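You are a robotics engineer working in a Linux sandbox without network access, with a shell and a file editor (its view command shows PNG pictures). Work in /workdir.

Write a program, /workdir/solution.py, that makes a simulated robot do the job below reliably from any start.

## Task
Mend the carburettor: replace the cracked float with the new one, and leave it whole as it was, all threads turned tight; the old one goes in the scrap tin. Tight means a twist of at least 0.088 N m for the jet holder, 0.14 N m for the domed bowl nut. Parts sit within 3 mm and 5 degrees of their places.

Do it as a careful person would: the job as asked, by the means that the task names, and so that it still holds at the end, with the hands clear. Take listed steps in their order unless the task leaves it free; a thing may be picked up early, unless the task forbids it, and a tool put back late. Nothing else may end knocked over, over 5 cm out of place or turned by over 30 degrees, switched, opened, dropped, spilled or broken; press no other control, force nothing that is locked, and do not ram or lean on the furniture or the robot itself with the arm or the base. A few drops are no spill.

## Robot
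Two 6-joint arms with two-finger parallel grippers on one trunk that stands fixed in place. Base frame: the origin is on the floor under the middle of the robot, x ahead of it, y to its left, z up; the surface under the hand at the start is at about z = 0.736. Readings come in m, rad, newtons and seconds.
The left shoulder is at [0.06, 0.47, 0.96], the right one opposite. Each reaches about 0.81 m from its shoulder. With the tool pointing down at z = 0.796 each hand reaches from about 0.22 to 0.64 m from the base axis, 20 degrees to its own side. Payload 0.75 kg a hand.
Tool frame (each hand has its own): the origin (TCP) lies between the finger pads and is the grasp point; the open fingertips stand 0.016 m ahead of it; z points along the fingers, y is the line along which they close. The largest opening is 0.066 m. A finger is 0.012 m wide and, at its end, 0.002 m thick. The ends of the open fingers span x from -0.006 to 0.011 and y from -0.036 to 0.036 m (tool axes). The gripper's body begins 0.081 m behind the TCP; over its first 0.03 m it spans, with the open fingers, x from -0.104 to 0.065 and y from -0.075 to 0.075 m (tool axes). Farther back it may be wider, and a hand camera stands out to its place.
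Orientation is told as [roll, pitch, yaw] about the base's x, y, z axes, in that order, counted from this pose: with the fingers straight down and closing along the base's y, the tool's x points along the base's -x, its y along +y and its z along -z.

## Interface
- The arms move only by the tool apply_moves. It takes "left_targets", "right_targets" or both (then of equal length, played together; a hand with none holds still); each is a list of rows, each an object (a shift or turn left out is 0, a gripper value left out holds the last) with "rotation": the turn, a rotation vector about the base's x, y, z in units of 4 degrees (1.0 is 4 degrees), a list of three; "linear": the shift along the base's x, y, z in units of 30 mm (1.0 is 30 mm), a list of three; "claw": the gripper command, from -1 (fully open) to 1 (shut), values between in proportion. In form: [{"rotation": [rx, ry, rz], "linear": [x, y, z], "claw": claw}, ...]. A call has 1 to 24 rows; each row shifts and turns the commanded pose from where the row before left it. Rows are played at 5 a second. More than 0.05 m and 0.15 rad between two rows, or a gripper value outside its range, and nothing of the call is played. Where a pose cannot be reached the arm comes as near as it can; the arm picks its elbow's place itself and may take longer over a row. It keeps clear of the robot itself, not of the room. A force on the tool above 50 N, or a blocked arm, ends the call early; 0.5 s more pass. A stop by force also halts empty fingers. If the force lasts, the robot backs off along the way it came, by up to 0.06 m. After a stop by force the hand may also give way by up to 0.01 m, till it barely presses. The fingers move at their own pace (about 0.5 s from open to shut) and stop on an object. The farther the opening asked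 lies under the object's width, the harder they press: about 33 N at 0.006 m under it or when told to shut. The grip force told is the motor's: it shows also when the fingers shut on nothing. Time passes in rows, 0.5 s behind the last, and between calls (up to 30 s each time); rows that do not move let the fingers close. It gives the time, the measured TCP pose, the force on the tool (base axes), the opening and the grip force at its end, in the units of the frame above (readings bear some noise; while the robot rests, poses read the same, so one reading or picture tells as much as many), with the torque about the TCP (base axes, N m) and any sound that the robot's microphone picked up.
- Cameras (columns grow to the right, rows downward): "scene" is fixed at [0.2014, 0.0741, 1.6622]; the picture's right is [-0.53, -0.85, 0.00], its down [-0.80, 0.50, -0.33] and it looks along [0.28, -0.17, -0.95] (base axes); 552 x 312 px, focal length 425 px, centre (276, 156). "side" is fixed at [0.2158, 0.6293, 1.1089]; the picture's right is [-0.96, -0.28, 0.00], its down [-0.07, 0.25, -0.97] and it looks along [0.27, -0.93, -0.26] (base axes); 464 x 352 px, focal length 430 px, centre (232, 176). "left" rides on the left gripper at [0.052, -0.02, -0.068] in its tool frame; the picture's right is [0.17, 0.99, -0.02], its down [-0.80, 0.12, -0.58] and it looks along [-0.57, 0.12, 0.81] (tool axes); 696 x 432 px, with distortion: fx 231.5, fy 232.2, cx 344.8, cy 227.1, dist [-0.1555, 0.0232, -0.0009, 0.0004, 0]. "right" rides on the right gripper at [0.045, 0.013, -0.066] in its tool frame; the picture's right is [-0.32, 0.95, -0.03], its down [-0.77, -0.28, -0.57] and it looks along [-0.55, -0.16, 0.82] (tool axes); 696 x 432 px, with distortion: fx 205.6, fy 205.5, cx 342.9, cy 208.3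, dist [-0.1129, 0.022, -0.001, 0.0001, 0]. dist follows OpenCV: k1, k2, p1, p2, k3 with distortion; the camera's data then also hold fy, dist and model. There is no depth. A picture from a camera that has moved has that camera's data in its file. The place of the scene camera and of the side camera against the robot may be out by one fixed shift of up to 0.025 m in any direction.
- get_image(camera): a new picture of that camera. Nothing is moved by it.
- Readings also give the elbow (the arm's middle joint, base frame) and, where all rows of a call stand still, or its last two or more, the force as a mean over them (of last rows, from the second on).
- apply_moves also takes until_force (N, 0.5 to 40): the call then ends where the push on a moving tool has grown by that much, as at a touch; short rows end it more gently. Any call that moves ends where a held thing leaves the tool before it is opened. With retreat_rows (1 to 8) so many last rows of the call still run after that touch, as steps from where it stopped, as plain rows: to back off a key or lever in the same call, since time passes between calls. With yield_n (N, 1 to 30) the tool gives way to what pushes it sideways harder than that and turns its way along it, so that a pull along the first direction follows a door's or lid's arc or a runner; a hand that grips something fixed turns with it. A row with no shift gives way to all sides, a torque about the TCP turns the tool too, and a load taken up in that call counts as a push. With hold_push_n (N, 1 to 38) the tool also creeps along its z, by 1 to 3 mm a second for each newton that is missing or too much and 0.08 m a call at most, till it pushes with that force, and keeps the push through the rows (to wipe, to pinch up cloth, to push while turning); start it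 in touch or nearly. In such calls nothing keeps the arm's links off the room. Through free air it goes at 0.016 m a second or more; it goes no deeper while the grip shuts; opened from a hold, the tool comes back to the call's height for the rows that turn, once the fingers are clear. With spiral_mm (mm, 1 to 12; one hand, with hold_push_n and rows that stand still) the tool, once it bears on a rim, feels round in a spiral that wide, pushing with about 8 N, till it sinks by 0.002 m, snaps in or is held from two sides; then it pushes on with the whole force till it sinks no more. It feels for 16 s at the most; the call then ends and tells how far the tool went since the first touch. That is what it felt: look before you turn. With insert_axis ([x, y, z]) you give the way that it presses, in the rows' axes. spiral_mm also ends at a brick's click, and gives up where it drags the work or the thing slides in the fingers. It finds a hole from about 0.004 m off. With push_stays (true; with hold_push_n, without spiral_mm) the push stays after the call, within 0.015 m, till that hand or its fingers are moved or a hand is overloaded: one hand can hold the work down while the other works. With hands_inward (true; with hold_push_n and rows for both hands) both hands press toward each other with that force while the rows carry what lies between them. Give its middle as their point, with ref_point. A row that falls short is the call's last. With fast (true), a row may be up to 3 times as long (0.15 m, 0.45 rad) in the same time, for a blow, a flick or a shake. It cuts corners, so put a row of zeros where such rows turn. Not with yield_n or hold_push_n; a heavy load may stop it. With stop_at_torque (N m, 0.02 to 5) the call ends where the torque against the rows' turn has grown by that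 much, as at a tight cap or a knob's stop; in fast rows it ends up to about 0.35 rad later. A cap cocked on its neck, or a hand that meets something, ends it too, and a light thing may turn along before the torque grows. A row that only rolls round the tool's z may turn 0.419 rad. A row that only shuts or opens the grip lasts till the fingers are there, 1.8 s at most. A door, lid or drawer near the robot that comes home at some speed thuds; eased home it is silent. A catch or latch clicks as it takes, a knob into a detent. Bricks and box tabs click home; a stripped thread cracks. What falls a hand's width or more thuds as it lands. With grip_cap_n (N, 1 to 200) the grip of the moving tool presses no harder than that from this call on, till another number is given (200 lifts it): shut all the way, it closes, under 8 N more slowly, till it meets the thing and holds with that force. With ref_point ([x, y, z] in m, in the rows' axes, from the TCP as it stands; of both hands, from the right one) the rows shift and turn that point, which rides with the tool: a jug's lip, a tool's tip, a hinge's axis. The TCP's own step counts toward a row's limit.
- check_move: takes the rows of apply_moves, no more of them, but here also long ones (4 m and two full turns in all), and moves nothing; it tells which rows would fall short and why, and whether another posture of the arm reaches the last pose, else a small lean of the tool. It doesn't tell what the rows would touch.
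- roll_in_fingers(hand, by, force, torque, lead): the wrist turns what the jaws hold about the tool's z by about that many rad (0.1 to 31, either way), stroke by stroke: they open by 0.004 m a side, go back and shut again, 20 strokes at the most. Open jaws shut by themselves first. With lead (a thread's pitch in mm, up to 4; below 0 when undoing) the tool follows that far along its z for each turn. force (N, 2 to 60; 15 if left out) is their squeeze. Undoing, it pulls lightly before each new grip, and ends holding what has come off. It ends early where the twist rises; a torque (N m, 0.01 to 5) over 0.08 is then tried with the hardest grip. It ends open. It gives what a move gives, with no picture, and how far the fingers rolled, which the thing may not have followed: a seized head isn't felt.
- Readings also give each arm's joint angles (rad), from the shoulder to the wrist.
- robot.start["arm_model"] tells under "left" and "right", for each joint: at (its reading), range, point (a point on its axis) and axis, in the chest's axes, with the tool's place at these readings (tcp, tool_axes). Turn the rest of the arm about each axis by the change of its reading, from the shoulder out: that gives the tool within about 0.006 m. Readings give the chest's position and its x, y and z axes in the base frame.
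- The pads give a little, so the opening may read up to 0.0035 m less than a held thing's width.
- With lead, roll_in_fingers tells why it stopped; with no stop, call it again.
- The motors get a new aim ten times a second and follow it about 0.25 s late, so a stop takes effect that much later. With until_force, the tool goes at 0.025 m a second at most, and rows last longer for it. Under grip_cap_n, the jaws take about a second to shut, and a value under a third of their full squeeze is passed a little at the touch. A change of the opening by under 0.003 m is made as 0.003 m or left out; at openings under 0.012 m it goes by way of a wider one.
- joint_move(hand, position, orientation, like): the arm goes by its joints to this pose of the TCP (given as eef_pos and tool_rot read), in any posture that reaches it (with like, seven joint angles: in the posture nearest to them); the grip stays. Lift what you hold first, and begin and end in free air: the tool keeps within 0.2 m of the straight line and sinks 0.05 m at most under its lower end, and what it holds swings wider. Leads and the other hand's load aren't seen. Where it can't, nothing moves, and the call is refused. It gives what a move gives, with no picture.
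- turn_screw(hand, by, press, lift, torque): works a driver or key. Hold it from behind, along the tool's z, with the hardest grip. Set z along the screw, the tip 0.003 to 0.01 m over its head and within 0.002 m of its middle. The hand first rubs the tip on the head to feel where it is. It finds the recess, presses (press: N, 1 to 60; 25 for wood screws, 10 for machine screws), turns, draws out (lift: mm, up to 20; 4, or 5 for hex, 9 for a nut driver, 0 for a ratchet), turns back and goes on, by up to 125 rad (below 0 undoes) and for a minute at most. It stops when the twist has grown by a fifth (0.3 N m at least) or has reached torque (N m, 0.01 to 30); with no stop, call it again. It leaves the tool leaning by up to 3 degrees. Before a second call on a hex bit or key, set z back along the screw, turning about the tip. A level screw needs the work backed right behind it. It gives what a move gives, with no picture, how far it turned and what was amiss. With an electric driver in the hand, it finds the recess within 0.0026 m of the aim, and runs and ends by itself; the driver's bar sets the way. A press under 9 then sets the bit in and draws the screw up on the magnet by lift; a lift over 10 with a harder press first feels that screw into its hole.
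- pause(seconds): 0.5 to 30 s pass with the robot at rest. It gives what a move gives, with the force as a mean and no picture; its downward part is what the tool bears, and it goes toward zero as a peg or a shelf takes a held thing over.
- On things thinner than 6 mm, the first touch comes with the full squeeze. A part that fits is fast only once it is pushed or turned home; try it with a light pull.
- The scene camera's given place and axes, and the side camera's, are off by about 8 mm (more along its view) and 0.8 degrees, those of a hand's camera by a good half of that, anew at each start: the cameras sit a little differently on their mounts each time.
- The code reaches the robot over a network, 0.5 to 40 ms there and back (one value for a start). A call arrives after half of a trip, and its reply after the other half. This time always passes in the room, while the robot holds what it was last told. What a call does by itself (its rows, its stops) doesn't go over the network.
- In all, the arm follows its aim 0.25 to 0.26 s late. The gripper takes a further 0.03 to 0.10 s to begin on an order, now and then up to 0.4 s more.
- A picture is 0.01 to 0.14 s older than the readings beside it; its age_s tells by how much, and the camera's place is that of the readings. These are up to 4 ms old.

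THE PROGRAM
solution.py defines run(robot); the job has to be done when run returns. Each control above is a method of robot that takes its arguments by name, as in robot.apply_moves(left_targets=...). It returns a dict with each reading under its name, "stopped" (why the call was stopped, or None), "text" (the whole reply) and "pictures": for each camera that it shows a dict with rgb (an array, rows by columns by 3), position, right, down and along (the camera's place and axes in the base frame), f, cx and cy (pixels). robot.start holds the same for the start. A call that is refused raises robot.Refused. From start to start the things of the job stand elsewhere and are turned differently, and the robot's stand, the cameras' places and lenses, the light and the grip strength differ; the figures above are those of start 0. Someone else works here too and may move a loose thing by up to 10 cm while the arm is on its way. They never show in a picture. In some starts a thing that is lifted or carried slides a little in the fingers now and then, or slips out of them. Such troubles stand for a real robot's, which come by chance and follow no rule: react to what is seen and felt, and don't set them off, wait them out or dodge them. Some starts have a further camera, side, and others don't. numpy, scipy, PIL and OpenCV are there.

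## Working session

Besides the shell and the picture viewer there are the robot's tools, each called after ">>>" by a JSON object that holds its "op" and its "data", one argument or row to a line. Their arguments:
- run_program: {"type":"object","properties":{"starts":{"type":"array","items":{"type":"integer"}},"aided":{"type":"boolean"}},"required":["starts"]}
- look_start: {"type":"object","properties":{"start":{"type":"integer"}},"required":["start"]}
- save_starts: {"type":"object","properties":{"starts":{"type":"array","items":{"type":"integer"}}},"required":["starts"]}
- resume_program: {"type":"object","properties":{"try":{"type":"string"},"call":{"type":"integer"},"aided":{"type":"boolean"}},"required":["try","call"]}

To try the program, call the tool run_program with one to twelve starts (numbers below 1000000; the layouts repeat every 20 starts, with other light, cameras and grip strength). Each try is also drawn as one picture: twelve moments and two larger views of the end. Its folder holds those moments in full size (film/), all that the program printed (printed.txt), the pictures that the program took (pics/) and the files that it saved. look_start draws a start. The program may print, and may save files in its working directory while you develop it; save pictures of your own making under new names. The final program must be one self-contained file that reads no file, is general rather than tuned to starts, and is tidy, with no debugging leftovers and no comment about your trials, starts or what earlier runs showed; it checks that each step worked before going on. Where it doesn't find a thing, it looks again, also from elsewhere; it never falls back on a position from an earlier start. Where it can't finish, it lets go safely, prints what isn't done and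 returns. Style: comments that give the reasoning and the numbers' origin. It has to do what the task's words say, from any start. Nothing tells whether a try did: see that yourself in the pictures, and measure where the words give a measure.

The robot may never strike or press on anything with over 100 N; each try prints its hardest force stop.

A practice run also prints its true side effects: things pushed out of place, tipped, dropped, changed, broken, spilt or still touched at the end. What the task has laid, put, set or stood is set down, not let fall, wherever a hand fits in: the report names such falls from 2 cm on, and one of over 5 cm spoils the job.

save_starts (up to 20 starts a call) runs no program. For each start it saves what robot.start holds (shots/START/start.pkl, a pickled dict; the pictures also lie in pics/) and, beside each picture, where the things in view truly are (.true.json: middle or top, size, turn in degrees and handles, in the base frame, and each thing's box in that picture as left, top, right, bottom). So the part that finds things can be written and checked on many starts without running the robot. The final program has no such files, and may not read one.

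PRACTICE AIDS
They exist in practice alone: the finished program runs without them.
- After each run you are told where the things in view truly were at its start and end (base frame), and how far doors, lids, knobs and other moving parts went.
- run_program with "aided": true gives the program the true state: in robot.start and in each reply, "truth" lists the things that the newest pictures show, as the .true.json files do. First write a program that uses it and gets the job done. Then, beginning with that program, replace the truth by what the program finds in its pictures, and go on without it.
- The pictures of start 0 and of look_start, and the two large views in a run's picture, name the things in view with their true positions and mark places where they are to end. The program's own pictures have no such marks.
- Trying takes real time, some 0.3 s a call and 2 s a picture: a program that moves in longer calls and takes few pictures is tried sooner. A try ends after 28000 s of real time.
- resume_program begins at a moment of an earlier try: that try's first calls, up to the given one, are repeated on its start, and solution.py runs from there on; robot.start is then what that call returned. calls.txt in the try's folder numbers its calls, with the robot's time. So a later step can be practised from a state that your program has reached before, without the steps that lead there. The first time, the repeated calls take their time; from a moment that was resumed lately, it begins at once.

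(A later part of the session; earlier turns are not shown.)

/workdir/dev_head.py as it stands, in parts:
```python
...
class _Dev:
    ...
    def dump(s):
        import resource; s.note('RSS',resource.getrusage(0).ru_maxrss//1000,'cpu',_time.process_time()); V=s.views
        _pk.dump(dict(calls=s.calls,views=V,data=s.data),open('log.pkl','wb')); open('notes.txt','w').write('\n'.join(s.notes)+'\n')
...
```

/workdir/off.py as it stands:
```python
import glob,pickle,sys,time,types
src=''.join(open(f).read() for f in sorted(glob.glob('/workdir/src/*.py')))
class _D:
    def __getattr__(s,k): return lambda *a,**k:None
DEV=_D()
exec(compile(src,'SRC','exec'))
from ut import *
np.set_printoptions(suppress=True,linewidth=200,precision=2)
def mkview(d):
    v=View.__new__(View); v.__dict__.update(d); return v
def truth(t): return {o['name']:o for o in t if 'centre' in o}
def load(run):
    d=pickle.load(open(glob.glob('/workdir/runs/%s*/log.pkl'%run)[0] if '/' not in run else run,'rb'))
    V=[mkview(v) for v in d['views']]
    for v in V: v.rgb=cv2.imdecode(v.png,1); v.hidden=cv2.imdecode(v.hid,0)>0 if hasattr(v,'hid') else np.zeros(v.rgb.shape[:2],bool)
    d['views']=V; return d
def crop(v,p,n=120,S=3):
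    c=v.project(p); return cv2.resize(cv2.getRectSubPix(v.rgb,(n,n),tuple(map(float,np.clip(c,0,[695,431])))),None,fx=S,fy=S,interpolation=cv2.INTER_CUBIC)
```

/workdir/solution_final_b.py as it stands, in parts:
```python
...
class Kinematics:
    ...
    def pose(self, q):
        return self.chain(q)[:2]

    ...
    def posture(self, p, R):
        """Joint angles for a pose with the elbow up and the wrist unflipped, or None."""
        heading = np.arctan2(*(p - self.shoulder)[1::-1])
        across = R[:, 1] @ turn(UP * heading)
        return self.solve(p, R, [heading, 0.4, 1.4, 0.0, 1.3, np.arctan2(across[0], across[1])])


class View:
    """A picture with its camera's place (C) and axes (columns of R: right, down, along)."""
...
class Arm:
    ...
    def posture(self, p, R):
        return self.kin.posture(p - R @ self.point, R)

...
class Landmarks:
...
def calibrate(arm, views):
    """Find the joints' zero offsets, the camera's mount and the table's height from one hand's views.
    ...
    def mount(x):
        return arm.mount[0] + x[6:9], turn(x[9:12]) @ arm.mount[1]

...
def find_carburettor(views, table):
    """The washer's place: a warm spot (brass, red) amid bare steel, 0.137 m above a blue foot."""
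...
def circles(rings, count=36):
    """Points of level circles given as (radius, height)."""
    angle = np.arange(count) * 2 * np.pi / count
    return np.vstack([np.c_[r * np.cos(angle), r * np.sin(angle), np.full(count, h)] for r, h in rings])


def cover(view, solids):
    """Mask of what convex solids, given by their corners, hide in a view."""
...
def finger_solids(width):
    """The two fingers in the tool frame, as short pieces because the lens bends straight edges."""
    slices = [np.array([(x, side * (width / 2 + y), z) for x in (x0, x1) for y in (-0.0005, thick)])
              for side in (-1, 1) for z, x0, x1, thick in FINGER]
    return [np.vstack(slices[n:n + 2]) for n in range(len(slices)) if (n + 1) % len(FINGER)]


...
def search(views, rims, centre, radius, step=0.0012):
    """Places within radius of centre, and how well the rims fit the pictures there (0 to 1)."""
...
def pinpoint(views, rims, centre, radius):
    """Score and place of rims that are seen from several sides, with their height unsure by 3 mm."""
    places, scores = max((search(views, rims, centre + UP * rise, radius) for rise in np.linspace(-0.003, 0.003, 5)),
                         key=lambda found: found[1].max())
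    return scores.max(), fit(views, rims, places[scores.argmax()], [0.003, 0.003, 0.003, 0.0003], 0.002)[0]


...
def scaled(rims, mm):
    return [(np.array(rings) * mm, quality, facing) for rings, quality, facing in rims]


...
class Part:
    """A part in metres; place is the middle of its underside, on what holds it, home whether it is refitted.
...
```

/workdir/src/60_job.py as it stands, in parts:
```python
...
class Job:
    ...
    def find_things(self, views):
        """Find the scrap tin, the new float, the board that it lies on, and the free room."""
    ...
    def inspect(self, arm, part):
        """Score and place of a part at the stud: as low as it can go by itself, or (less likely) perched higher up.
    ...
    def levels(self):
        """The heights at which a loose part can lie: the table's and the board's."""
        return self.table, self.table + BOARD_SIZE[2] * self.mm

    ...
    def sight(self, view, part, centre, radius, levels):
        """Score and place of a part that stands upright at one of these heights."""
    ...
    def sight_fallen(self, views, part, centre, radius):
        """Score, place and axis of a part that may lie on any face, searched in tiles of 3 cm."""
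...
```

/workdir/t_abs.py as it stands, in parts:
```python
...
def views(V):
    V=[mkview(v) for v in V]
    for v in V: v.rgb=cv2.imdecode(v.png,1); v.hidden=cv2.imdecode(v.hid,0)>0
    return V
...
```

View /tmp/m513.png

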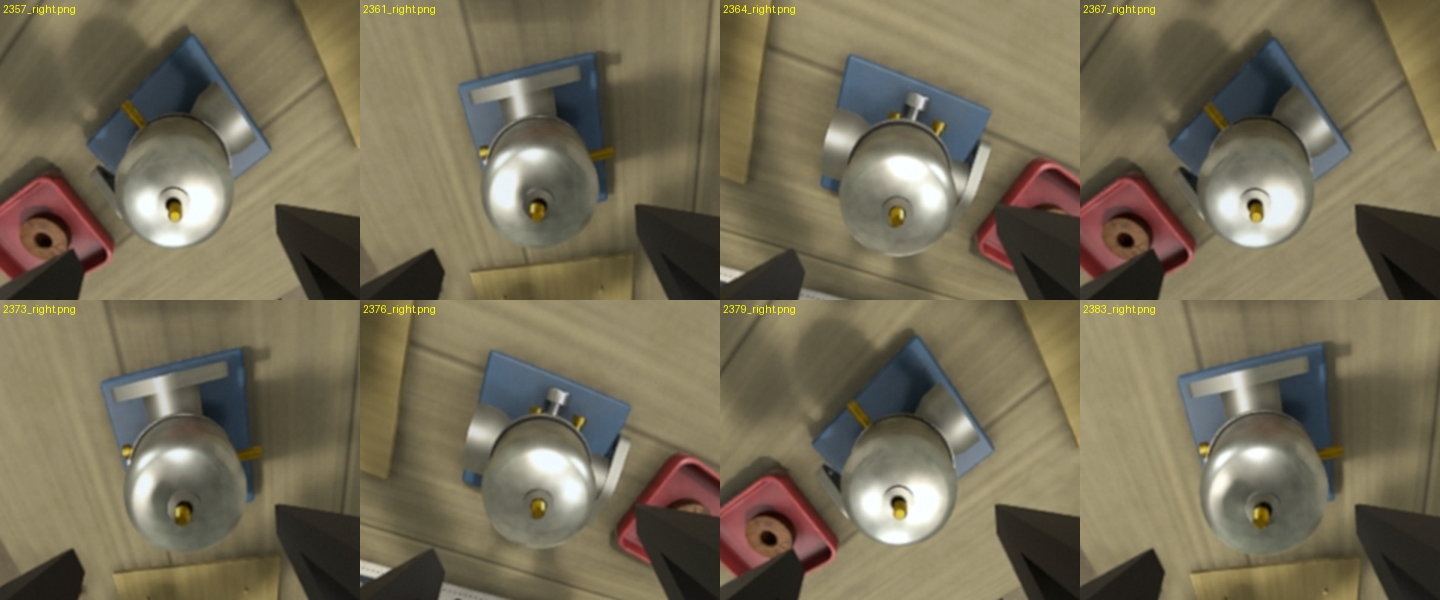

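>>> {"op": "save_starts", "data": {
  "starts": [513]
}}

```text
shots/513: start.pkl, pics/000_scene.true.json, pics/000_right.true.json, pics/000_left.true.json, pics/000_side.true.json
```

```bash
cd /workdir && cat t_plan.py | head -14 | cut -c1-260; cat t_abs4.py | head -40 | cut -c1-260; cat > t_513.py <<'E'
import off; from off import *
import json,os
st=pickle.load(open('shots/513/start.pkl','rb'))
robot=types.SimpleNamespace(start=st); job=Job(robot); arm=job.arms[0]; m0=arm.mount
def view(n):
    j=json.load(open('runs/044_start513/pics/%s_right.json'%n)); j['rgb']=cv2.imread('runs/044_start513/pics/%s_right.png'%n)[...,::-1].copy()
    v=View(j); R=v.R@m0[1].T; p=v.C-R@m0[0]; v.motors=arm.kin.posture(p,R)
    p,R=arm.kin.pose(v.motors+arm.offsets); v.C,v.R=p+R@arm.mount[0],R@arm.mount[1]
    v.hidden=cover(v,[p+c@R.T for c in finger_solids(.066)]); return v
S=[view(n) for n in '005 007 009 012 014 017 019 022 024 027 029 032 034'.split()]
calibrate(arm,S); sc,mid=find_carburettor(S,arm.table); job.table=arm.table; job.main=arm
close=[view(n) for n in '079 084 090'.split()]
for _ in range(3):
    job.mm,job.foot=(mid[2]-job.table)/WASHER_MIDDLE,np.r_[mid[:2],job.table]
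    mid,sh=fit(close,scaled(WASHER_EDGE,job.mm),mid,[.005,.005,.01,.0005],reach=.005)
print(job.foot*1e3,job.mm*1e3); job.find_things({arm:S})
V={n:view(n) for n in '2083 2088 2095 2309 2313 2320 2323 2331 2340 2351 2357 2361 2364 618 624 629'.split()}
pickle.dump(({k:v for k,v in job.__dict__.items() if k not in('arms','main','parts')},{n:v.__dict__ for n,v in V.items()}),open('/tmp/j513.pkl','wb'))
b=job.parts['bowl']; b.home=True
for ns in ('618 624 629','2083 2088 2095','2309 2313 2320','2357 2361 2364'):
    W=[V[n] for n in ns.split()]; job.walk_round=lambda *a:W
    print(ns,job.inspect(arm,b)[0],'stud',pinpoint(W,scaled([(STUD_RINGS,'brass',FAR)],job.mm),job.foot,.02)[0],'gasket',pinpoint(W,scaled(GASKET,job.mm),job.foot,.02)[0])
for n,o in zip('2323 2331 2340 2351'.split(),[np.zeros(3),*circles([(.11,0)],6)]):
    print(n,job.sight(V[n],b,b.place+o,.13,job.levels()),job.sight_fallen([V[n]],b,b.place+o,.12))
E
python3 t_513.py
```

```text
from off import *
def mkjob(run,cp):
    d=load(run); S=d['data'][cp]; st=d['data'].get('start0',d['data']['start'])
    job=Job(types.SimpleNamespace(start=st)); job.__dict__.update(S['job']); job.parts={}
    for k,x in S['parts'].items():
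        p=job.parts[k]=Part(k,job.mm,**PARTS[k]); p.__dict__.update({a:y for a,y in x.items() if a in('place','on','spin')})
    for a,(x,o) in zip(job.arms,S['arms']): a.__dict__.update(x); a.kin.move(o)
    job.main,job.working=job.arms[S['main']],job.arms[S['working']]; return job,d
if __name__=='__main__':
  for r in sys.argv[1:]:
    job,d=mkjob(r,'cp0'); print(job.foot,job.main.side)
    for n in ["domed nut", "washer", "bowl", "jet holder", "baffle"]:
        t=time.time(); p=job.parts[n]; c,a,l=job.route(p,job.seat(p),job.seat(p),[job.main]); p.place=job.parking_spot(a,p,l); p.on='table'; print(n,c,l,p.place,job.stance(a,p,p.place,l),time.time()-t)
    for n,e in (('cracked float',job.tin),('new float',job.parts['new float'].place)):
from t_abs import *
from multiprocessing import Pool
C={'domed nut':((0,),(1,11),{'all':[(NUT_RINGS,'brass',ALL)],'far':[(NUT_RINGS,'brass',FAR)],'notred':[(NUT_RINGS,'not red',ALL)],'far+nr':[(NUT_RINGS,'brass',FAR),(NUT_RINGS,'not red',NEAR)],'marks':PARTS['domed nut']['marks']}),
'jet holder':((3,9),(4,8),{'all':[(JET_RINGS,'brass',ALL)],'near':[(JET_RINGS,'brass',(-.5,1))]})}
def one(i):
    run,n,foot,mm,V=S[i]; out=[]
    for name,(yes,no,O) in C.items():
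        if n not in yes+no: continue
        W=views(V)
        for k,r in O.items():
            part=Part(name,mm,**PARTS[name]); low=foot+UP*(part.seat+(part.turns*PITCH if n in no else 0)); f=[]
            for rise in [0,*np.arange(0.006,foot[2]+STUD_TOP*mm+.003-low[2],.003)]:
                pl,sc=search(W,scaled(r,mm),low+UP*rise,.025); f.append((sc.max()-.15*(rise>0),rise,norm((pl[sc.argmax()]-foot)*LEVEL)))
            out.append(((name,k,n in yes),max(f)))
    return out
if __name__=='__main__':
    res={}; cv2.setNumThreads(1)
    for o in Pool(3).map(one,range(len(S))):
        for k,v in o: res.setdefault(k,[]).append(v)
    for k,v in sorted(res.items()):
        v=np.array(sorted(v,reverse=not k[2])); print(k,len(v),v[:5,0].round(2),np.median(v[:,0]).round(2),'rise',(v[:5,1]*1e3).round(),'off',(v[:5,2]*1e3).round(),'risen',(v[:,1]>0).sum())
[483.02 -78.61 738.57] 0.9867218945400719
618 624 629 0.608287513256073 stud 1.0 gasket 0.17742051397051128
2083 2088 2095 0.2376273638672299 stud 1.0 gasket 0.970640011322804
2309 2313 2320 0.5628947681850857 stud 1.0 gasket 0.22649975050063356
2357 2361 2364 0.5656962129804822 stud 1.0 gasket 0.21938252012371576
2323 (np.float64(0.4998828803791719), array([0.46, 0.02, 0.74])) (np.float64(0.6448151652018228), array([0.45, 0.05, 0.74]), array([0., 0., 1.]))
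2331 (np.float64(0.405299863299808), array([0.5 , 0.01, 0.74])) (np.float64(0.4517326354980469), array([0.49, 0.04, 0.74]), array([0., 1., 0.]))
2340 (np.float64(0.5311259776353836), array([0.45, 0.02, 0.74])) (np.float64(0.66776784102122), array([ 0.45, -0.06,  0.74]), array([0., 0., 1.]))
2351 (np.float64(0.4632428319830643), array([0.42, 0.09, 0.74])) (np.float64(0.6477053646246593), array([ 0.45, -0.05,  0.74]), array([0., 0., 1.]))
```

```bash
cd /workdir && cat t_abs.py | head -12 | cut -c1-240; cat mk_abs.py | cut -c1-260; cat > t_abs5.py <<'E'
from t_abs import *
from multiprocessing import Pool
A=(BOWL_RINGS,"any",(-1,0))
O={'now':[A],'grey':[(BOWL_RINGS[1:],"grey",(-1,0))],'any+hole':[A,BOWL_HOLE],'any+boss':[A,([(5.8,50)],"any",ALL)],'all':[(BOWL_RINGS,"any",ALL)],'side':[(BOWL_RINGS,"any",(-1,.5))]}
def scores(W,foot,mm):
    part=Part('bowl',mm,**PARTS['bowl']); low=foot+UP*part.seat; out={}
    for k,r in O.items():
        f=[search(W,scaled(r,mm),low+UP*rise,.006)[1].max()-.15*(rise>0) for rise in [0,*np.arange(0.006,foot[2]+STUD_TOP*mm+.003-low[2],.003)]]
        out[k]=(max(f),f[0])
    return out
def one(i):
    run,n,foot,mm,V=S[i]
    return (n in(2,10),scores(views(V),foot,mm)) if n in(2,10,3,9) else None
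if __name__=='__main__':
    cv2.setNumThreads(1); R=[r for r in Pool(3).map(one,range(len(S))) if r]
    for k in O:
        y=np.sort([s[k][1] for on,s in R if on]); n=np.sort([s[k][0] for on,s in R if not on])[::-1]; n0=np.sort([s[k][1] for on,s in R if not on])[::-1]
        print(k,len(y),'on',y[:5],np.median(y).round(2),'off',n[:4],np.median(n).round(2),'off at seat',n0[:3])
    J,V=pickle.load(open('/tmp/j513.pkl','rb'))
    for ns in('2309 2313 2320','2083 2088 2095'): print({k:round(float(v[0]),2) for k,v in scores([mkview(V[n]) for n in ns.split()],J['foot'],J['mm']).items()})
E
timeout 500 python3 t_abs5.py; grep -h -B0 "inspect" runs/03[45]*/notes.txt runs/040*/notes.txt | awk '{print $4}' | sort -n | head -8 | tr '\n' ' '
```

```text
from off import *
S=pickle.load(open('abs.pkl','rb'))
def views(V):
    V=[mkview(v) for v in V]
    for v in V: v.rgb=cv2.imdecode(v.png,1); v.hidden=cv2.imdecode(v.hid,0)>0
    return V
C={'baffle':((4,8),(5,7),{'any':[(BAFFLE_RINGS,'any',ALL)],'grey':[(BAFFLE_RINGS,'grey',ALL)],'greyN':[(BAFFLE_RINGS,'grey',NEAR)],'darkN':[(BAFFLE_RINGS,'dark',NEAR)],'anyN':[(BAFFLE_RINGS,'any',(.3,1))],'rims':PARTS['baffle']['rims'],'mar
'bowl':((2,10),(3,9),{'any':[(BOWL_RINGS,'any',ALL)],'rims':PARTS['bowl']['rims'],'marks':PARTS['bowl']['marks'],'far':[(BOWL_RINGS,'any',(-1,0))]}),
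'cracked float':((5,),(6,),{'any':[(FLOAT_RINGS,'any',ALL)],'rims':PARTS['cracked float']['rims']}),
'new float':((7,),(6,),{'first':PARTS['new float']['rims'][:1],'rims':PARTS['new float']['rims']})}
if __name__=='__main__':
    res={};ims=[];lab=[]
from t_s import *
import os
S=[]
for run in [os.path.basename(r) for r in sorted(glob.glob('runs/03[234]_*')+glob.glob('runs/029_*'))]:
    try: d=pickle.load(open('runs/%s/log.pkl'%run,'rb'))
    except Exception: continue
    L=open('runs/%s/notes.txt'%run).read().splitlines(); cp={int(l.split()[2]):int(l.split()[0]) for l in L if ' CP ' in l}
    for n,c in cp.items():
        J=d['data']['cp%d'%n]['job']
        c=next(int(l.split()[0]) for l in L if ' route ' in l and int(l.split()[0])>=c); V=[v for v in d['views'] if v['call']<=c][-3:]
        S.append((run,n,J['foot'],J['mm'],V))
pickle.dump(S,open('abs.pkl','wb')); print(len(S))
now 70 on [0.64 0.69 0.72 0.72 0.73] 0.9 off [0.53 0.51 0.48 0.47] 0.3 off at seat [0.53 0.51 0.48]
grey 70 on [0.55 0.68 0.7  0.71 0.71] 0.87 off [0.45 0.45 0.42 0.42] 0.24 off at seat [0.45 0.45 0.42]
any+hole 70 on [0.37 0.38 0.42 0.42 0.43] 0.55 off [0.5  0.5  0.47 0.45] 0.36 off at seat [0.5  0.5  0.47]
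any+boss 70 on [0.67 0.69 0.69 0.69 0.71] 0.8 off [0.69 0.69 0.68 0.68] 0.58 off at seat [0.69 0.69 0.68]
all 70 on [0.62 0.66 0.68 0.68 0.69] 0.82 off [0.62 0.62 0.6  0.6 ] 0.51 off at seat [0.62 0.62 0.6 ]
side 70 on [0.65 0.7  0.71 0.71 0.76] 0.88 off [0.56 0.54 0.53 0.52] 0.36 off at seat [0.56 0.54 0.53]
{'now': 0.56, 'grey': 0.67, 'any+hole': 0.48, 'any+boss': 0.61, 'all': 0.65, 'side': 0.59}
{'now': 0.24, 'grey': 0.28, 'any+hole': 0.38, 'any+boss': 0.54, 'all': 0.47, 'side': 0.34}
        
```

```bash
cd /workdir && cmp solution.py solution_final_b.py && echo same && wc -l solution.py && grep -n "def track_down" -A48 src/60_job.py && grep -n "BOWL_RINGS" -B2 -A6 src/50_parts.py
```

```text
same
1803 solution.py
356:    def track_down(self, arm, part, lean, upset):
357-        """See where a part has got to. A doubtful match on the stud counts only if the table shows none."""
358-        at_stud = norm((part.place - self.foot) * LEVEL) < 0.03
359-        score, place = self.inspect(self.main, part) if at_stud else (0, None)
360-        view = None if score > self.proof(part) else self.look_for(arm, part, lean, upset)
361-        part.home = part.home and not view
362-        if view and part.name == "cracked float" and self.lies_in_tin(view, part):
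363-            part.on = "tin"
364-        elif not view and score > (0.45 if part.home else 0.52):
365-            part.place, part.on = place, "stud"
366-            self.locate_body(self.main)
367-            if part.small and norm((place - self.foot) * LEVEL) > 0.007:
368-                # It lies beside the stud, where the bowl's dome is some 3 mm lower.
369-                part.place, part.on, part.home = place - 0.003 * UP, "body", False
370-        elif not view:
371-            raise Trouble("the %s cannot be found" % part.name)
372-
373-    def locate_tin(self, arm, part, lean):
374-        """The tin may have been moved: look till the hand is over the place where it shows."""
375-        for _ in range(3):
376-            views = []
377-            for view, _ in self.vantages(arm, self.tin, self.stance(arm, part, self.tin, lean)[1]):
378-                views.append(view)          # the held float hides another piece of the tin in each
379-                score, tin, _ = find_tin(views, self.tin, 0.13, TIN_SIZE * self.mm)
380-                DEV.note("tin", float(score), (tin - self.tin) * 1e3)  #dev
381-                if score > 0.35:
382-                    break
383-            else:
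384-                raise Trouble("the scrap tin cannot be found")
385-            moved, self.tin = norm(tin - self.tin), tin
386-            if moved < 0.012:
387-                return
388-
389-    # ------------------------------------------------------------ moving about
390-
391-    def withdraw(self):
392-        """Lift the working hand clear and put both arms to their own sides."""
393-        if self.working:
394-            self.working.glide(self.overhead(self.working, self.working.p, self.working.R), self.working.R)
395-        for arm in [self.working] if self.working else self.arms:
396-            self.stand_by(arm)
397-        self.working = None
398-
399-    def travel(self, arm, place, R, opening=None):
400-        """Go to a pose by way of a level that is above everything, and come to rest there."""
401-        if self.working not in (None, arm):
402-            self.withdraw()
403-        self.working = arm
404-        low = min(place[2], arm.p[2]) < self.table + STUD_TOP * self.mm
14-FLOAT_RINGS = [(22, 0), (22.6, 1.5), (22.6, 15.5), (22, 17)]
15-BAFFLE_RINGS = [(18.8, 0), (18.8, 2.5)]
16:BOWL_RINGS = [(28.5, 0), (27.2, 40), (23.5, 44.5), (19.5, 46.3), (5.8, 50)]
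17-WASHER_RINGS = [(10.3, 0), (10.3, 3)]
18-NUT_RINGS, JET_RINGS = [(7.4, 0), (7.4, 9.3), (5, 12.8), (1.8, 14.8)], [(8.8, 0), (8.8, 9.3)]
19-BOWL_HOLE, FLOAT_HOLE = ([(3.3, 50)], "dark", ALL), ([(8.2, 15.3)], "dark", ALL)
20-
21-# seat: height of the underside when fitted. width: across the gripped faces. squeeze: N (the floats are thin).
22-# hold: the gripping fingertips' height above the underside. rest: the same where they touch down beside the part
--
36-                   rims=[(WASHER_RINGS, "red", ALL)], held=[(WASHER_RINGS, "red", NEAR)]),
37-    "bowl": dict(seat=85, height=50, radius=28.5, width=56, hold=16, rest=1, squeeze=20, falls="side over",
38:                 rims=[(BOWL_RINGS, "any", ALL), BOWL_HOLE], marks=[(BOWL_RINGS[1:], "grey", ALL), BOWL_HOLE],
39:                 held=[BOWL_HOLE], fitted=[(BOWL_RINGS, "any", (-1, 0))], leeway=3.5),
40-    "jet holder": dict(seat=117.5, height=9.3, radius=9.6, width=16.8, hold=3.5, squeeze=20, turns=4, torque=0.088,
41-                       rims=[(JET_RINGS, "brass", ALL)], fitted=[(JET_RINGS, "brass", (-0.5, 1))],
42-                       marks=[(JET_RINGS, "brass", ALL), (JET_RINGS, "any", ALL), ([(5, 9.3)], "any", ALL)]),
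43-    "baffle": dict(seat=107.5, height=10, radius=18.8, width=15.5, hold=4.5, rest=2.5, squeeze=20, falls="over",
44-                   rims=[(BAFFLE_RINGS, "any", ALL), (BAFFLE_RINGS, "grey", ALL)], bore=5.2,
45-                   marks=[(BAFFLE_RINGS, "grey", ALL), ([(5.2, 10)], "any", ALL)],
```

```bash
cd /workdir && cat t_abs5.py && cat t_513.py
```

```text
from t_abs import *
from multiprocessing import Pool
A=(BOWL_RINGS,"any",(-1,0))
O={'now':[A],'grey':[(BOWL_RINGS[1:],"grey",(-1,0))],'any+hole':[A,BOWL_HOLE],'any+boss':[A,([(5.8,50)],"any",ALL)],'all':[(BOWL_RINGS,"any",ALL)],'side':[(BOWL_RINGS,"any",(-1,.5))]}
def scores(W,foot,mm):
    part=Part('bowl',mm,**PARTS['bowl']); low=foot+UP*part.seat; out={}
    for k,r in O.items():
        f=[search(W,scaled(r,mm),low+UP*rise,.006)[1].max()-.15*(rise>0) for rise in [0,*np.arange(0.006,foot[2]+STUD_TOP*mm+.003-low[2],.003)]]
        out[k]=(max(f),f[0])
    return out
def one(i):
    run,n,foot,mm,V=S[i]
    return (n in(2,10),scores(views(V),foot,mm)) if n in(2,10,3,9) else None
if __name__=='__main__':
    cv2.setNumThreads(1); R=[r for r in Pool(3).map(one,range(len(S))) if r]
    for k in O:
        y=np.sort([s[k][1] for on,s in R if on]); n=np.sort([s[k][0] for on,s in R if not on])[::-1]; n0=np.sort([s[k][1] for on,s in R if not on])[::-1]
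        print(k,len(y),'on',y[:5],np.median(y).round(2),'off',n[:4],np.median(n).round(2),'off at seat',n0[:3])
    J,V=pickle.load(open('/tmp/j513.pkl','rb'))
    for ns in('2309 2313 2320','2083 2088 2095'): print({k:round(float(v[0]),2) for k,v in scores([mkview(V[n]) for n in ns.split()],J['foot'],J['mm']).items()})
import off; from off import *
import json,os
st=pickle.load(open('shots/513/start.pkl','rb'))
robot=types.SimpleNamespace(start=st); job=Job(robot); arm=job.arms[0]; m0=arm.mount
def view(n):
    j=json.load(open('runs/044_start513/pics/%s_right.json'%n)); j['rgb']=cv2.imread('runs/044_start513/pics/%s_right.png'%n)[...,::-1].copy()
    v=View(j); R=v.R@m0[1].T; p=v.C-R@m0[0]; v.motors=arm.kin.posture(p,R)
    p,R=arm.kin.pose(v.motors+arm.offsets); v.C,v.R=p+R@arm.mount[0],R@arm.mount[1]
    v.hidden=cover(v,[p+c@R.T for c in finger_solids(.066)]); return v
S=[view(n) for n in '005 007 009 012 014 017 019 022 024 027 029 032 034'.split()]
calibrate(arm,S); sc,mid=find_carburettor(S,arm.table); job.table=arm.table; job.main=arm
close=[view(n) for n in '079 084 090'.split()]
for _ in range(3):
    job.mm,job.foot=(mid[2]-job.table)/WASHER_MIDDLE,np.r_[mid[:2],job.table]
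    mid,sh=fit(close,scaled(WASHER_EDGE,job.mm),mid,[.005,.005,.01,.0005],reach=.005)
print(job.foot*1e3,job.mm*1e3); job.find_things({arm:S})
V={n:view(n) for n in '2083 2088 2095 2309 2313 2320 2323 2331 2340 2351 2357 2361 2364 618 624 629'.split()}
pickle.dump(({k:v for k,v in job.__dict__.items() if k not in('arms','main','parts')},{n:v.__dict__ for n,v in V.items()}),open('/tmp/j513.pkl','wb'))
b=job.parts['bowl']; b.home=True
for ns in ('618 624 629','2083 2088 2095','2309 2313 2320','2357 2361 2364'):
    W=[V[n] for n in ns.split()]; job.walk_round=lambda *a:W
    print(ns,job.inspect(arm,b)[0],'stud',pinpoint(W,scaled([(STUD_RINGS,'brass',FAR)],job.mm),job.foot,.02)[0],'gasket',pinpoint(W,scaled(GASKET,job.mm),job.foot,.02)[0])
for n,o in zip('2323 2331 2340 2351'.split(),[np.zeros(3),*circles([(.11,0)],6)]):
    print(n,job.sight(V[n],b,b.place+o,.13,job.levels()),job.sight_fallen([V[n]],b,b.place+o,.12))
```

```bash
cd /workdir && cat src/60_job.py | sed -n 1,356p
```

```text
# ---------------------------------------------------------------- the job

# Fingertip poses for the survey of the right arm (mirrored for the left), all over 4 cm above the tallest part:
# x, y, z, yaw, and the tilts away from the shoulder and across. Varied tilts and yaws bring out the offsets.
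SURVEY = [(.36, -.50, .95, -.4, .1, -.1), (.36, -.42, .95, .3, 0, 0), (.42, -.34, .97, .5, .25, 0),
          (.28, -.30, .94, 0, 0, .2), (.36, -.25, .94, -.9, 0, 0), (.42, -.20, .95, .2, 0, -.2),
          (.34, -.18, .94, 1.4, 0, 0), (.34, -.16, .95, 2.4, 0, 0), (.30, -.14, .99, .8, -.2, 0),
          (.40, -.08, .96, 0, .3, 0), (.28, -.04, .95, -.6, 0, 0), (.33, 0, .96, .5, .3, .15),
          (.30, .06, .97, -.1, .45, -.15)]
SIXTH = np.pi / 3           # a hexagon's period
PITCH = 0.001               # of both threads
ROLL_END = 2.93             # the last joint's range is 3.05 rad either way
SIDE_LIMIT = 0.5            # a wall may stand by the bench: the hands go out little farther than the shoulders
TRUNK_FRONT = 0.135         # nearer than this x, the robot holds its hands off its own frame
HARD_GRIP = 33              # N, all that the gripper has
PAD_MIDDLE = 0.002          # the pads lie this far along the tool's x; at their edge, a round part is squeezed out
MOST_LEAN = np.radians(46)  # leaning farther, the gripper's body would meet the table before the fingers do


class Job:
    """What is known of the bench, and the steps of the repair.

    foot is the carburettor's place on the table, mm the length of one of its drawing's millimetres,
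    main the arm nearer to it, and working the arm that is over the bench.
    """

    def __init__(self, robot):
        self.arms = [Arm(robot, "right"), Arm(robot, "left")]
        self.working, self.last_round = None, None

    # ------------------------------------------------------------ getting to know the scene

    def stand_by(self, arm):
        place = arm.kin.shoulder * LEVEL + [0.24, 0, 0.99]
        arm.jump(arm.posture(place, arm.attitude(place)) - arm.offsets)

    def scan(self, arm, shift):
        """One hand's pictures from the survey poses, all moved by shift."""
        mirror, views = 1 if arm.side == "right" else -1, []
        back = norm(arm.stand_back(FINGERS_DOWN, 0.2, 0.07))
        # A narrow lens leaves gaps, so it takes a second row of pictures on its way home, from farther back.
        for (x, y, z, yaw, lean, sway), back in [(pose, 0) for pose in SURVEY] + [
                (pose, back) for pose in SURVEY[::-1] if back > 0.04]:
            place = (np.array([x, y, z]) + shift) * [1, mirror, 1]
            outward = unit((place - arm.kin.shoulder) * LEVEL)
            R = turn(lean * np.cross(outward, UP) + sway * mirror * outward) @ turn(UP * yaw * mirror) @ FINGERS_DOWN
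            arm.glide(place - back * outward, R, pace=0.03, rest=4)
            views.append(arm.look())
        self.stand_by(arm)
        return views

    def survey(self):
        """Calibrate both arms and find all things; if anything is missed, look again from other places."""
        DEV.mark("survey")  #dev
        for shift in ((0, 0, 0), (0.02, 0, 0.02), (-0.03, 0.02, 0.01)):
            self.withdraw()
            try:
                views = {arm: self.scan(arm, shift) for arm in self.arms}
                self.find_body(views)
                self.find_things(views)
                return self.feel_heights(self.main)
            except Trouble as trouble:
                missed = trouble
                DEV.note("RESURVEY", trouble)  #dev
        raise missed

    def find_body(self, views):
        """Calibrate the arms, find the carburettor and its size, and choose the main arm."""
        found = {}
        for arm in self.arms:
            calibrate(arm, views[arm])
            found[arm] = find_carburettor(views[arm], arm.table)
            DEV.note(arm.side, "carb", *found[arm], arm.table, arm.offsets * 1e3)  #dev
        surest = max(found.values(), key=lambda option: option[0])[1]
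        self.main = main = min(self.arms, key=lambda arm: norm((surest - arm.kin.shoulder) * LEVEL))
        (score, middle), self.table, close = found[main], main.table, None
        if score < 0.3:
            raise Trouble("the carburettor was not found")
        # The pictures cannot tell the first joint's offset, so each arm sees the room up to 3 cm (3 degrees) aside.
        # The main arm's view counts. Finds that lie farther apart than both errors together are not the same thing.
        for arm in self.arms:
            apart = (middle - found[arm][1]) * LEVEL
            shift = apart * (found[arm][0] > 0.3 and norm(apart) < 0.06) + UP * (main.table - arm.table)
            arm.shift_frame(shift)
            for view in views[arm]:
                view.C = view.C + shift
            DEV.recal(views[arm])  #dev
        for _ in range(3):
            self.mm, self.foot = (middle[2] - self.table) / WASHER_MIDDLE, np.r_[middle[:2], self.table]
            close = close or self.walk_round(main)
            middle, share = fit(close, scaled(WASHER_EDGE, self.mm), middle, [0.005, 0.005, 0.01, 0.0005], reach=0.005)
        DEV.note("main", main.side, "foot", self.foot * 1e3, "scale", self.mm * 1e3, "share", share)  #dev
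        if share < 0.4 or not 0.00085 < self.mm < 0.00115:
            raise Trouble("the carburettor's washer was not recognised")

    def size_parts(self):
        """Make the parts at the present scale, all on their seats; gives the new float, which is not."""
        self.parts = {name: Part(name, self.mm, **sizes) for name, sizes in PARTS.items()}
        for part in self.parts.values():
            part.place = self.seat(part)
        return self.parts["new float"]

    def find_things(self, views):
        """Find the scrap tin, the new float, the board that it lies on, and the free room."""
        score, self.tin, _ = max((find_tin(seen, self.foot, 0.35, TIN_SIZE * self.mm) for seen in views.values()),
                                 key=lambda found: found[0])
        DEV.note("tin", float(score), self.tin * 1e3)  #dev
        if score < 0.4:
            raise Trouble("the scrap tin was not found")
        new, middle = self.size_parts(), np.array([0.38, self.foot[1], self.table + BOARD_SIZE[2] * self.mm])
        places, scores, seen = max(((*search(seen[::2], new.rims, middle, 0.4, 0.003), seen)
                                    for seen in views.values()), key=lambda found: found[1].max())
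        new.place, new.on = places[scores.argmax()], "table"
        DEV.note("float", scores.max(), scores[norm(places - new.place) > 0.02].max(), new.place * 1e3)  #dev
        if scores.max() < 0.65:
            raise Trouble("the new float was not found")
        self.board = Plan(seen, middle[2]).board(new.place, BOARD_SIZE * self.mm)
        spots, rooms = zip(*(Plan(seen, self.table).room() for seen in views.values()))
        self.lay_out(spots[0], np.max(rooms, axis=0))

    def lay_out(self, spots, room):
        """Map each spot's distance from the nearest edge or pin (room for a part), and the leaflet's height."""
        centre, yaw, size = self.board
        beyond = outside(spots, *self.board)
        # A pin stands up to 4 cm in from each corner of the board.
        from_pins = norm((np.abs((spots - centre) @ turn(UP * yaw)) - size / 2) * LEVEL) - 0.04
        self.room = np.where(beyond < 0, np.minimum(-beyond, from_pins), np.minimum(beyond, room))
        self.spots = spots + (beyond < 0)[..., None] * UP * size[2]
        # What is not wood behind the other things is the leaflet; it rises 14 mm for each 10 from its front edge.
        paper = (room == 0) & (spots[..., 0] > self.foot[0] + 0.12) & (beyond > 0.02) & (norm(spots - self.tin) > 0.1)
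        self.leaflet = np.minimum(0.014 * np.maximum.accumulate(paper).cumsum(0), 0.22)

    def touch(self, arm, place):
        """The height at which the shut fingertips meet something near a place."""
        R = arm.attitude(place)
        self.travel(arm, arm.within_reach(place + 0.02 * UP, R, 0.25), R)
        arm.grip(15)
        if arm.creep(place - 0.014 * UP, R, step=0.0015) or arm.p[2] > place[2] + 0.007:
            raise Trouble("the fingers do not feel things at the height where the camera saw them")
        felt = arm.p.copy()
        DEV.st(arm, place, "touch")  #dev
        arm.bear(0)
        arm.creep(felt + 0.012 * UP, R, step=0.004, limit=8)
        return felt[2]

    def feel_heights(self, arm):
        """Touch the nut and the table. The pictures leave heights unsure by some millimetres, and the
        slanted hand camera turns each of those into half a millimetre sideways."""
        seen, new_place = self.table + WASHER_MIDDLE * self.mm, self.parts["new float"].place
        top = self.touch(arm, self.foot + UP * NUT_TOP * self.mm)
        spot = self.parking_spot(arm, self.parts["jet holder"], 0.0)
        shift = (self.touch(arm, spot) - spot[2]) * UP
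        self.foot, self.tin, self.spots = self.foot + shift, self.tin + shift, self.spots + shift
        self.table = self.foot[2]
        self.mm = (top - self.table) / NUT_TOP
        new = self.size_parts()
        new.place, new.on = new_place + shift, "table"
        # What the camera still gets wrong at the washer is its own place along the fingers.
        arm.mount = arm.mount[0] + UP * (seen - self.table - WASHER_MIDDLE * self.mm), arm.mount[1]
        DEV.note("scale", self.mm * 1e3, "camera z", (seen - self.table - WASHER_MIDDLE * self.mm) * 1e3)  #dev
        for other in self.arms:
            other.shift_frame(shift * (other is not arm))

    # ------------------------------------------------------------ looking closely

    def seat(self, part):
        return self.foot + UP * part.seat

    def walk_round(self, arm, lean=0.0):
        """Three pictures of the carburettor from different sides, so that one-sided errors cancel."""
        if self.last_round and self.last_round[-1].motors is arm.motors and not lean:
            return self.last_round          # the hand has not moved since
        above, views = self.foot + UP * (NUT_TOP * self.mm + 0.02), []
        for spin in (0.5, -0.5, 0.0) if lean else (2.1, -2.1, 0.0):
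            R = arm.attitude(self.foot, spin, lean)
            self.travel(arm, arm.within_reach(above + arm.stand_back(R, 0.09, 0.035), R, 0.25), R, FULL_OPENING)
            views.append(arm.look())
        self.last_round = None if lean else views
        return views

    def landmark(self):
        """The rims by which the body is known in its present state."""
        if self.parts["bowl"].on != "stud":
            return scaled(GASKET, self.mm)
        if self.parts["domed nut"].on == "stud":
            return raised(scaled(WASHER_EDGE, self.mm), WASHER_MIDDLE * self.mm)
        return scaled([(STUD_RINGS, "not red" if self.parts["washer"].on == "stud" else "brass", FAR)], self.mm)

    def body_in(self, views, radius):
        """The body's foot in these views, or None if it is not within radius of where it stood."""
        score, foot = pinpoint(views, self.landmark(), self.foot, radius)
        DEV.note("body", (foot - self.foot) * 1e3, score)  #dev
        return foot if score > 0.55 else None

    def locate_body(self, arm, lean=0.0):
        """The body stands loose and may have shifted. Only the main arm's view counts; the other's is laid onto it."""
        for _ in range(3):
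            views = self.walk_round(arm, lean)
            foot = next((at for radius in (0.02, 0.12) for at in [self.body_in(views, radius)] if at is not None), None)
            if foot is not None:
                moved = foot - self.foot
                if arm is self.main:
                    self.foot = self.foot + moved * LEVEL
                else:
                    arm.shift_frame(-moved)
                if norm(moved) < 0.008:
                    return
            self.last_round = None
        raise Trouble("the carburettor is no longer where it stood")

    def proof(self, part):
        """The score that shows a part to be on the stud. The old float's own rim looks much like the baffle's."""
        return 0.84 if part.name == "baffle" and self.parts["cracked float"].on == "stud" else part.proof

    def inspect(self, arm, part):
        """Score and place of a part at the stud: as low as it can go by itself, or (less likely) perched higher up.
        Only the nuts and the washer are small enough to lie beside the stud."""
        views, found = self.walk_round(arm), []
        low = self.seat(part) + UP * np.clip(part.place[2] - self.seat(part)[2], 0, part.turns * PITCH)
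        doubt = 0.3 if part.home else 0.15
        for rise in [0, *np.arange(0.006, self.table + STUD_TOP * self.mm + 0.003 - low[2], 0.003)]:
            places, scores = search(views, part.fitted, low + UP * rise, 0.025 if part.radius < 0.015 else 0.006)
            found.append((scores.max() - doubt * (rise > 0), rise, places[scores.argmax()]))
        score, rise, place = max(found, key=lambda option: option[0])
        DEV.note("inspect", rise, score, (place - low) * 1e3)  #dev
        # For all but a washer that hangs askew, a weak match does not outweigh having felt the part go home.
        part.home = part.home and not rise and (score > part.proof or part.name != "washer")
        return score, place

    def body(self):
        """Upright cylinders (foot, radius, height) round the carburettor's base, flanges and bowl."""
        return [(self.foot, 0.072, 0.025), (self.foot, 0.06, 0.09), (self.foot, 0.03, 0.155)]

    def things(self, but):
        """The same for all that stands on the bench, but for one part."""
        loose = [(p.place, p.radius, p.height) for p in self.parts.values() if p.on == "table" and p is not but]
        return self.body() + [(self.tin, 0.066, 0.025)] + loose

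    def vantages(self, arm, place, R):
        """Pictures from high over a place, then from six spots round it."""
        for offset in [np.zeros(3), *circles([(0.11, 0)], 6)]:
            spot = place + offset + arm.stand_back(R, 0.18, 0.07)
            spot[:2] = np.clip(spot[:2], (0.25, -SIDE_LIMIT), (0.52, SIDE_LIMIT))       # between trunk and leaflet
            self.travel(arm, self.overhead(arm, spot, R), R, None if arm.load else FULL_OPENING)
            yield arm.look(), offset

    def levels(self):
        """The heights at which a loose part can lie: the table's and the board's."""
        return self.table, self.table + BOARD_SIZE[2] * self.mm

    def hide_body(self, view, share):
        """A copy of a view with that share of the carburettor's width masked: it has brass and steel of its own."""
        solids = [at + circles([(share * radius, 0), (share * radius, height)]) for at, radius, height in self.body()]
        view = copy.copy(view)
        view.hidden = view.hidden | cover(view, solids)
        return view

    def paper(self, places):
        """How high the leaflet stands over these places."""
        return ndimage.map_coordinates(self.leaflet, (places - self.spots[0, 0]).T[:2] / 0.01, order=0, mode="nearest")

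    def doubts(self, part, places):
        """What to take off the scores of places at the wrong height for the board, or where another part lies."""
        wrong = (outside(places, *self.board) < part.radius / 2) != (places[:, 2] > self.table + 0.004)
        return 0.1 * wrong + sum(norm((places - other.place) * LEVEL) < other.radius + 0.005
                                 for other in self.parts.values() if other is not part and other.on != "stud")

    def sight(self, view, part, centre, radius, levels):
        """Score and place of a part that stands upright at one of these heights."""
        found, views = [], [self.hide_body(view, 1.0 if radius > 0.1 else 0.7)]
        for level in levels:
            places, scores = search(views, part.marks, np.r_[centre[:2], level], radius)
            scores -= self.doubts(part, places)
            found.append((scores.max(), places[scores.argmax()]))
        score, place = max(found, key=lambda option: option[0])
        place = fit(views, part.rims, place, [0.003, 0.003, 1e-5, 0.0004])[0] if score > 0.3 else place
        DEV.note("seen", (place - part.place) * 1e3, *[float(f[0]) for f in found])  #dev
        return score, place

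    def sight_again(self, arm, part):
        """A last look from close by, where the camera's error is least."""
        score, place = self.sight(arm.look(), part, part.place, 0.015, [part.place[2]])
        if score < 0.4:
            raise Mishap("the %s has been moved" % part.name)
        part.place = place

    def sight_fallen(self, views, part, centre, radius):
        """Score, place and axis of a part that may lie on any face, searched in tiles of 3 cm."""
        views, found = [self.hide_body(view, 0.7) for view in views], []
        images = [measure(view, part.rims[0][1]) for view in views]
        tiles = level_grid(centre[:2] - radius, centre[:2] + radius + 0.001, 0.03, 0).reshape(-1, 3)
        ways, step = (12, 0.0012) if radius else (24, 0.0005)
        for axis, level, tile in itertools.product(part.ways_to_lie(ways), self.levels(), tiles):
            grid = level_grid(tile[:2] - 0.015, tile[:2] + 0.015, step, level)
            places = grid.reshape(-1, 3)
            fits = np.mean([[outline(view, image, solid, places).reshape(grid.shape[:2])
                             for view, image in zip(views, images)] for solid in part.solids(axis)], axis=0)
            # The views may disagree on the place by 2 mm, which must not count against the shape.
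            scores = (0.85 * ndimage.maximum_filter(fits, (1, 9, 9)) + 0.15 * fits).mean(0).ravel()
            scores += 0.04 * (axis[2] > 0) - self.doubts(part, places)
            if radius:      # a wide search would find some outline or other in the leaflet's drawings and the tin
                by_tin = (norm(places - self.tin) < 0.075) & (part.name != "cracked float")
                scores -= 0.25 * (by_tin | (self.paper(places) > 0))
            found.append((scores.max(), places[scores.argmax()], axis))
        DEV.note("fallen", *max(found, key=lambda f: f[0]), "upright", max(f[0] for f in found if f[2][2] > 0), "else", max([0] + [f[0] for f in found if f[2] @ max(found, key=lambda f: f[0])[2] < 0.7]))  #dev
        return max(found, key=lambda option: option[0])

    def examine(self, arm, part, near):
        """Look at a place from three sides, as closely as there is room for, and note how the part lies there."""
        views = []
        for spin in (2.0, -2.0, 0.0):
            R = arm.attitude(near, spin)
            for height in np.linspace(2 * part.radius + 0.015, 0.18, 7):
                place = arm.within_reach(near + UP * height + arm.stand_back(R, height, 0.02), R, 0.45)
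                if self.clearance(arm, part, place - UP * part.hold, R, FULL_OPENING) > 0.012:
                    self.travel(arm, place, R, FULL_OPENING)
                    views.append(arm.look())
                    break
        score, place, axis = self.sight_fallen(views, part, near, 0) if views else (0, None, None)
        if score > 0.45:
            part.place, part.axis, part.on = place, axis, "table"
        return score > 0.45

    def look_for(self, arm, part, lean, upset=False):
        """Find a loose part 10 cm round its last place (farther from the later vantages); gives the view or None."""
        for view, offset in self.vantages(arm, part.place, arm.attitude(part.place, 0.0, lean)):
            for radius in (0.015, 0.13):
                score, place = self.sight(view, part, part.place + offset * (radius > 0.1), radius, self.levels())
                if score > (0.7 if radius > 0.1 else 0.62):
                    part.place, part.axis, part.on = place, UP, "table"
                    if upset and part.falls:        # from afar, a fallen part can pass for an upright one
                        self.examine(arm, part, place)
                    return view
            score, place, _ = self.sight_fallen([view], part, part.place + offset, 0.12)
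            if score > 0.55 and self.examine(arm, part, place):
                return view
        return None

    def look_in_hand(self, arm, part):
        """A part may have slid along the pads as they shut or on the way: steer by where it is now."""
        view = arm.look(with_load=True)
        places, scores = search([view], part.held, arm.p, 0.006, 0.0006)
        scores[np.abs((places - arm.p) @ arm.R[:, 1]) > 0.0015] = 0
        if scores.max() > 0.5:
            part.place = fit([view], part.held, places[scores.argmax()], [0.002, 0.002, 1e-5, 0.0002], 0.0012)[0]
            DEV.note("in hand", (part.place - arm.p) @ arm.R * 1e3, scores.max(), arm.point * 1e3)  #dev
            arm.carry(part)

    def lies_in_tin(self, view, part):
        view.hidden = view.hidden | cover(view, [part.place + circles([(part.radius, 0), (part.radius, part.height)])])
        score, tin, yaw = find_tin([view], np.r_[part.place[:2], self.table], 0.13, TIN_SIZE * self.mm)
        DEV.note("in tin", float(score), (tin - part.place) * 1e3)  #dev
        return score > 0.25 and outside(part.place, tin, yaw, TIN_SIZE * self.mm) < -part.radius / 2

    def track_down(self, arm, part, lean, upset):
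```

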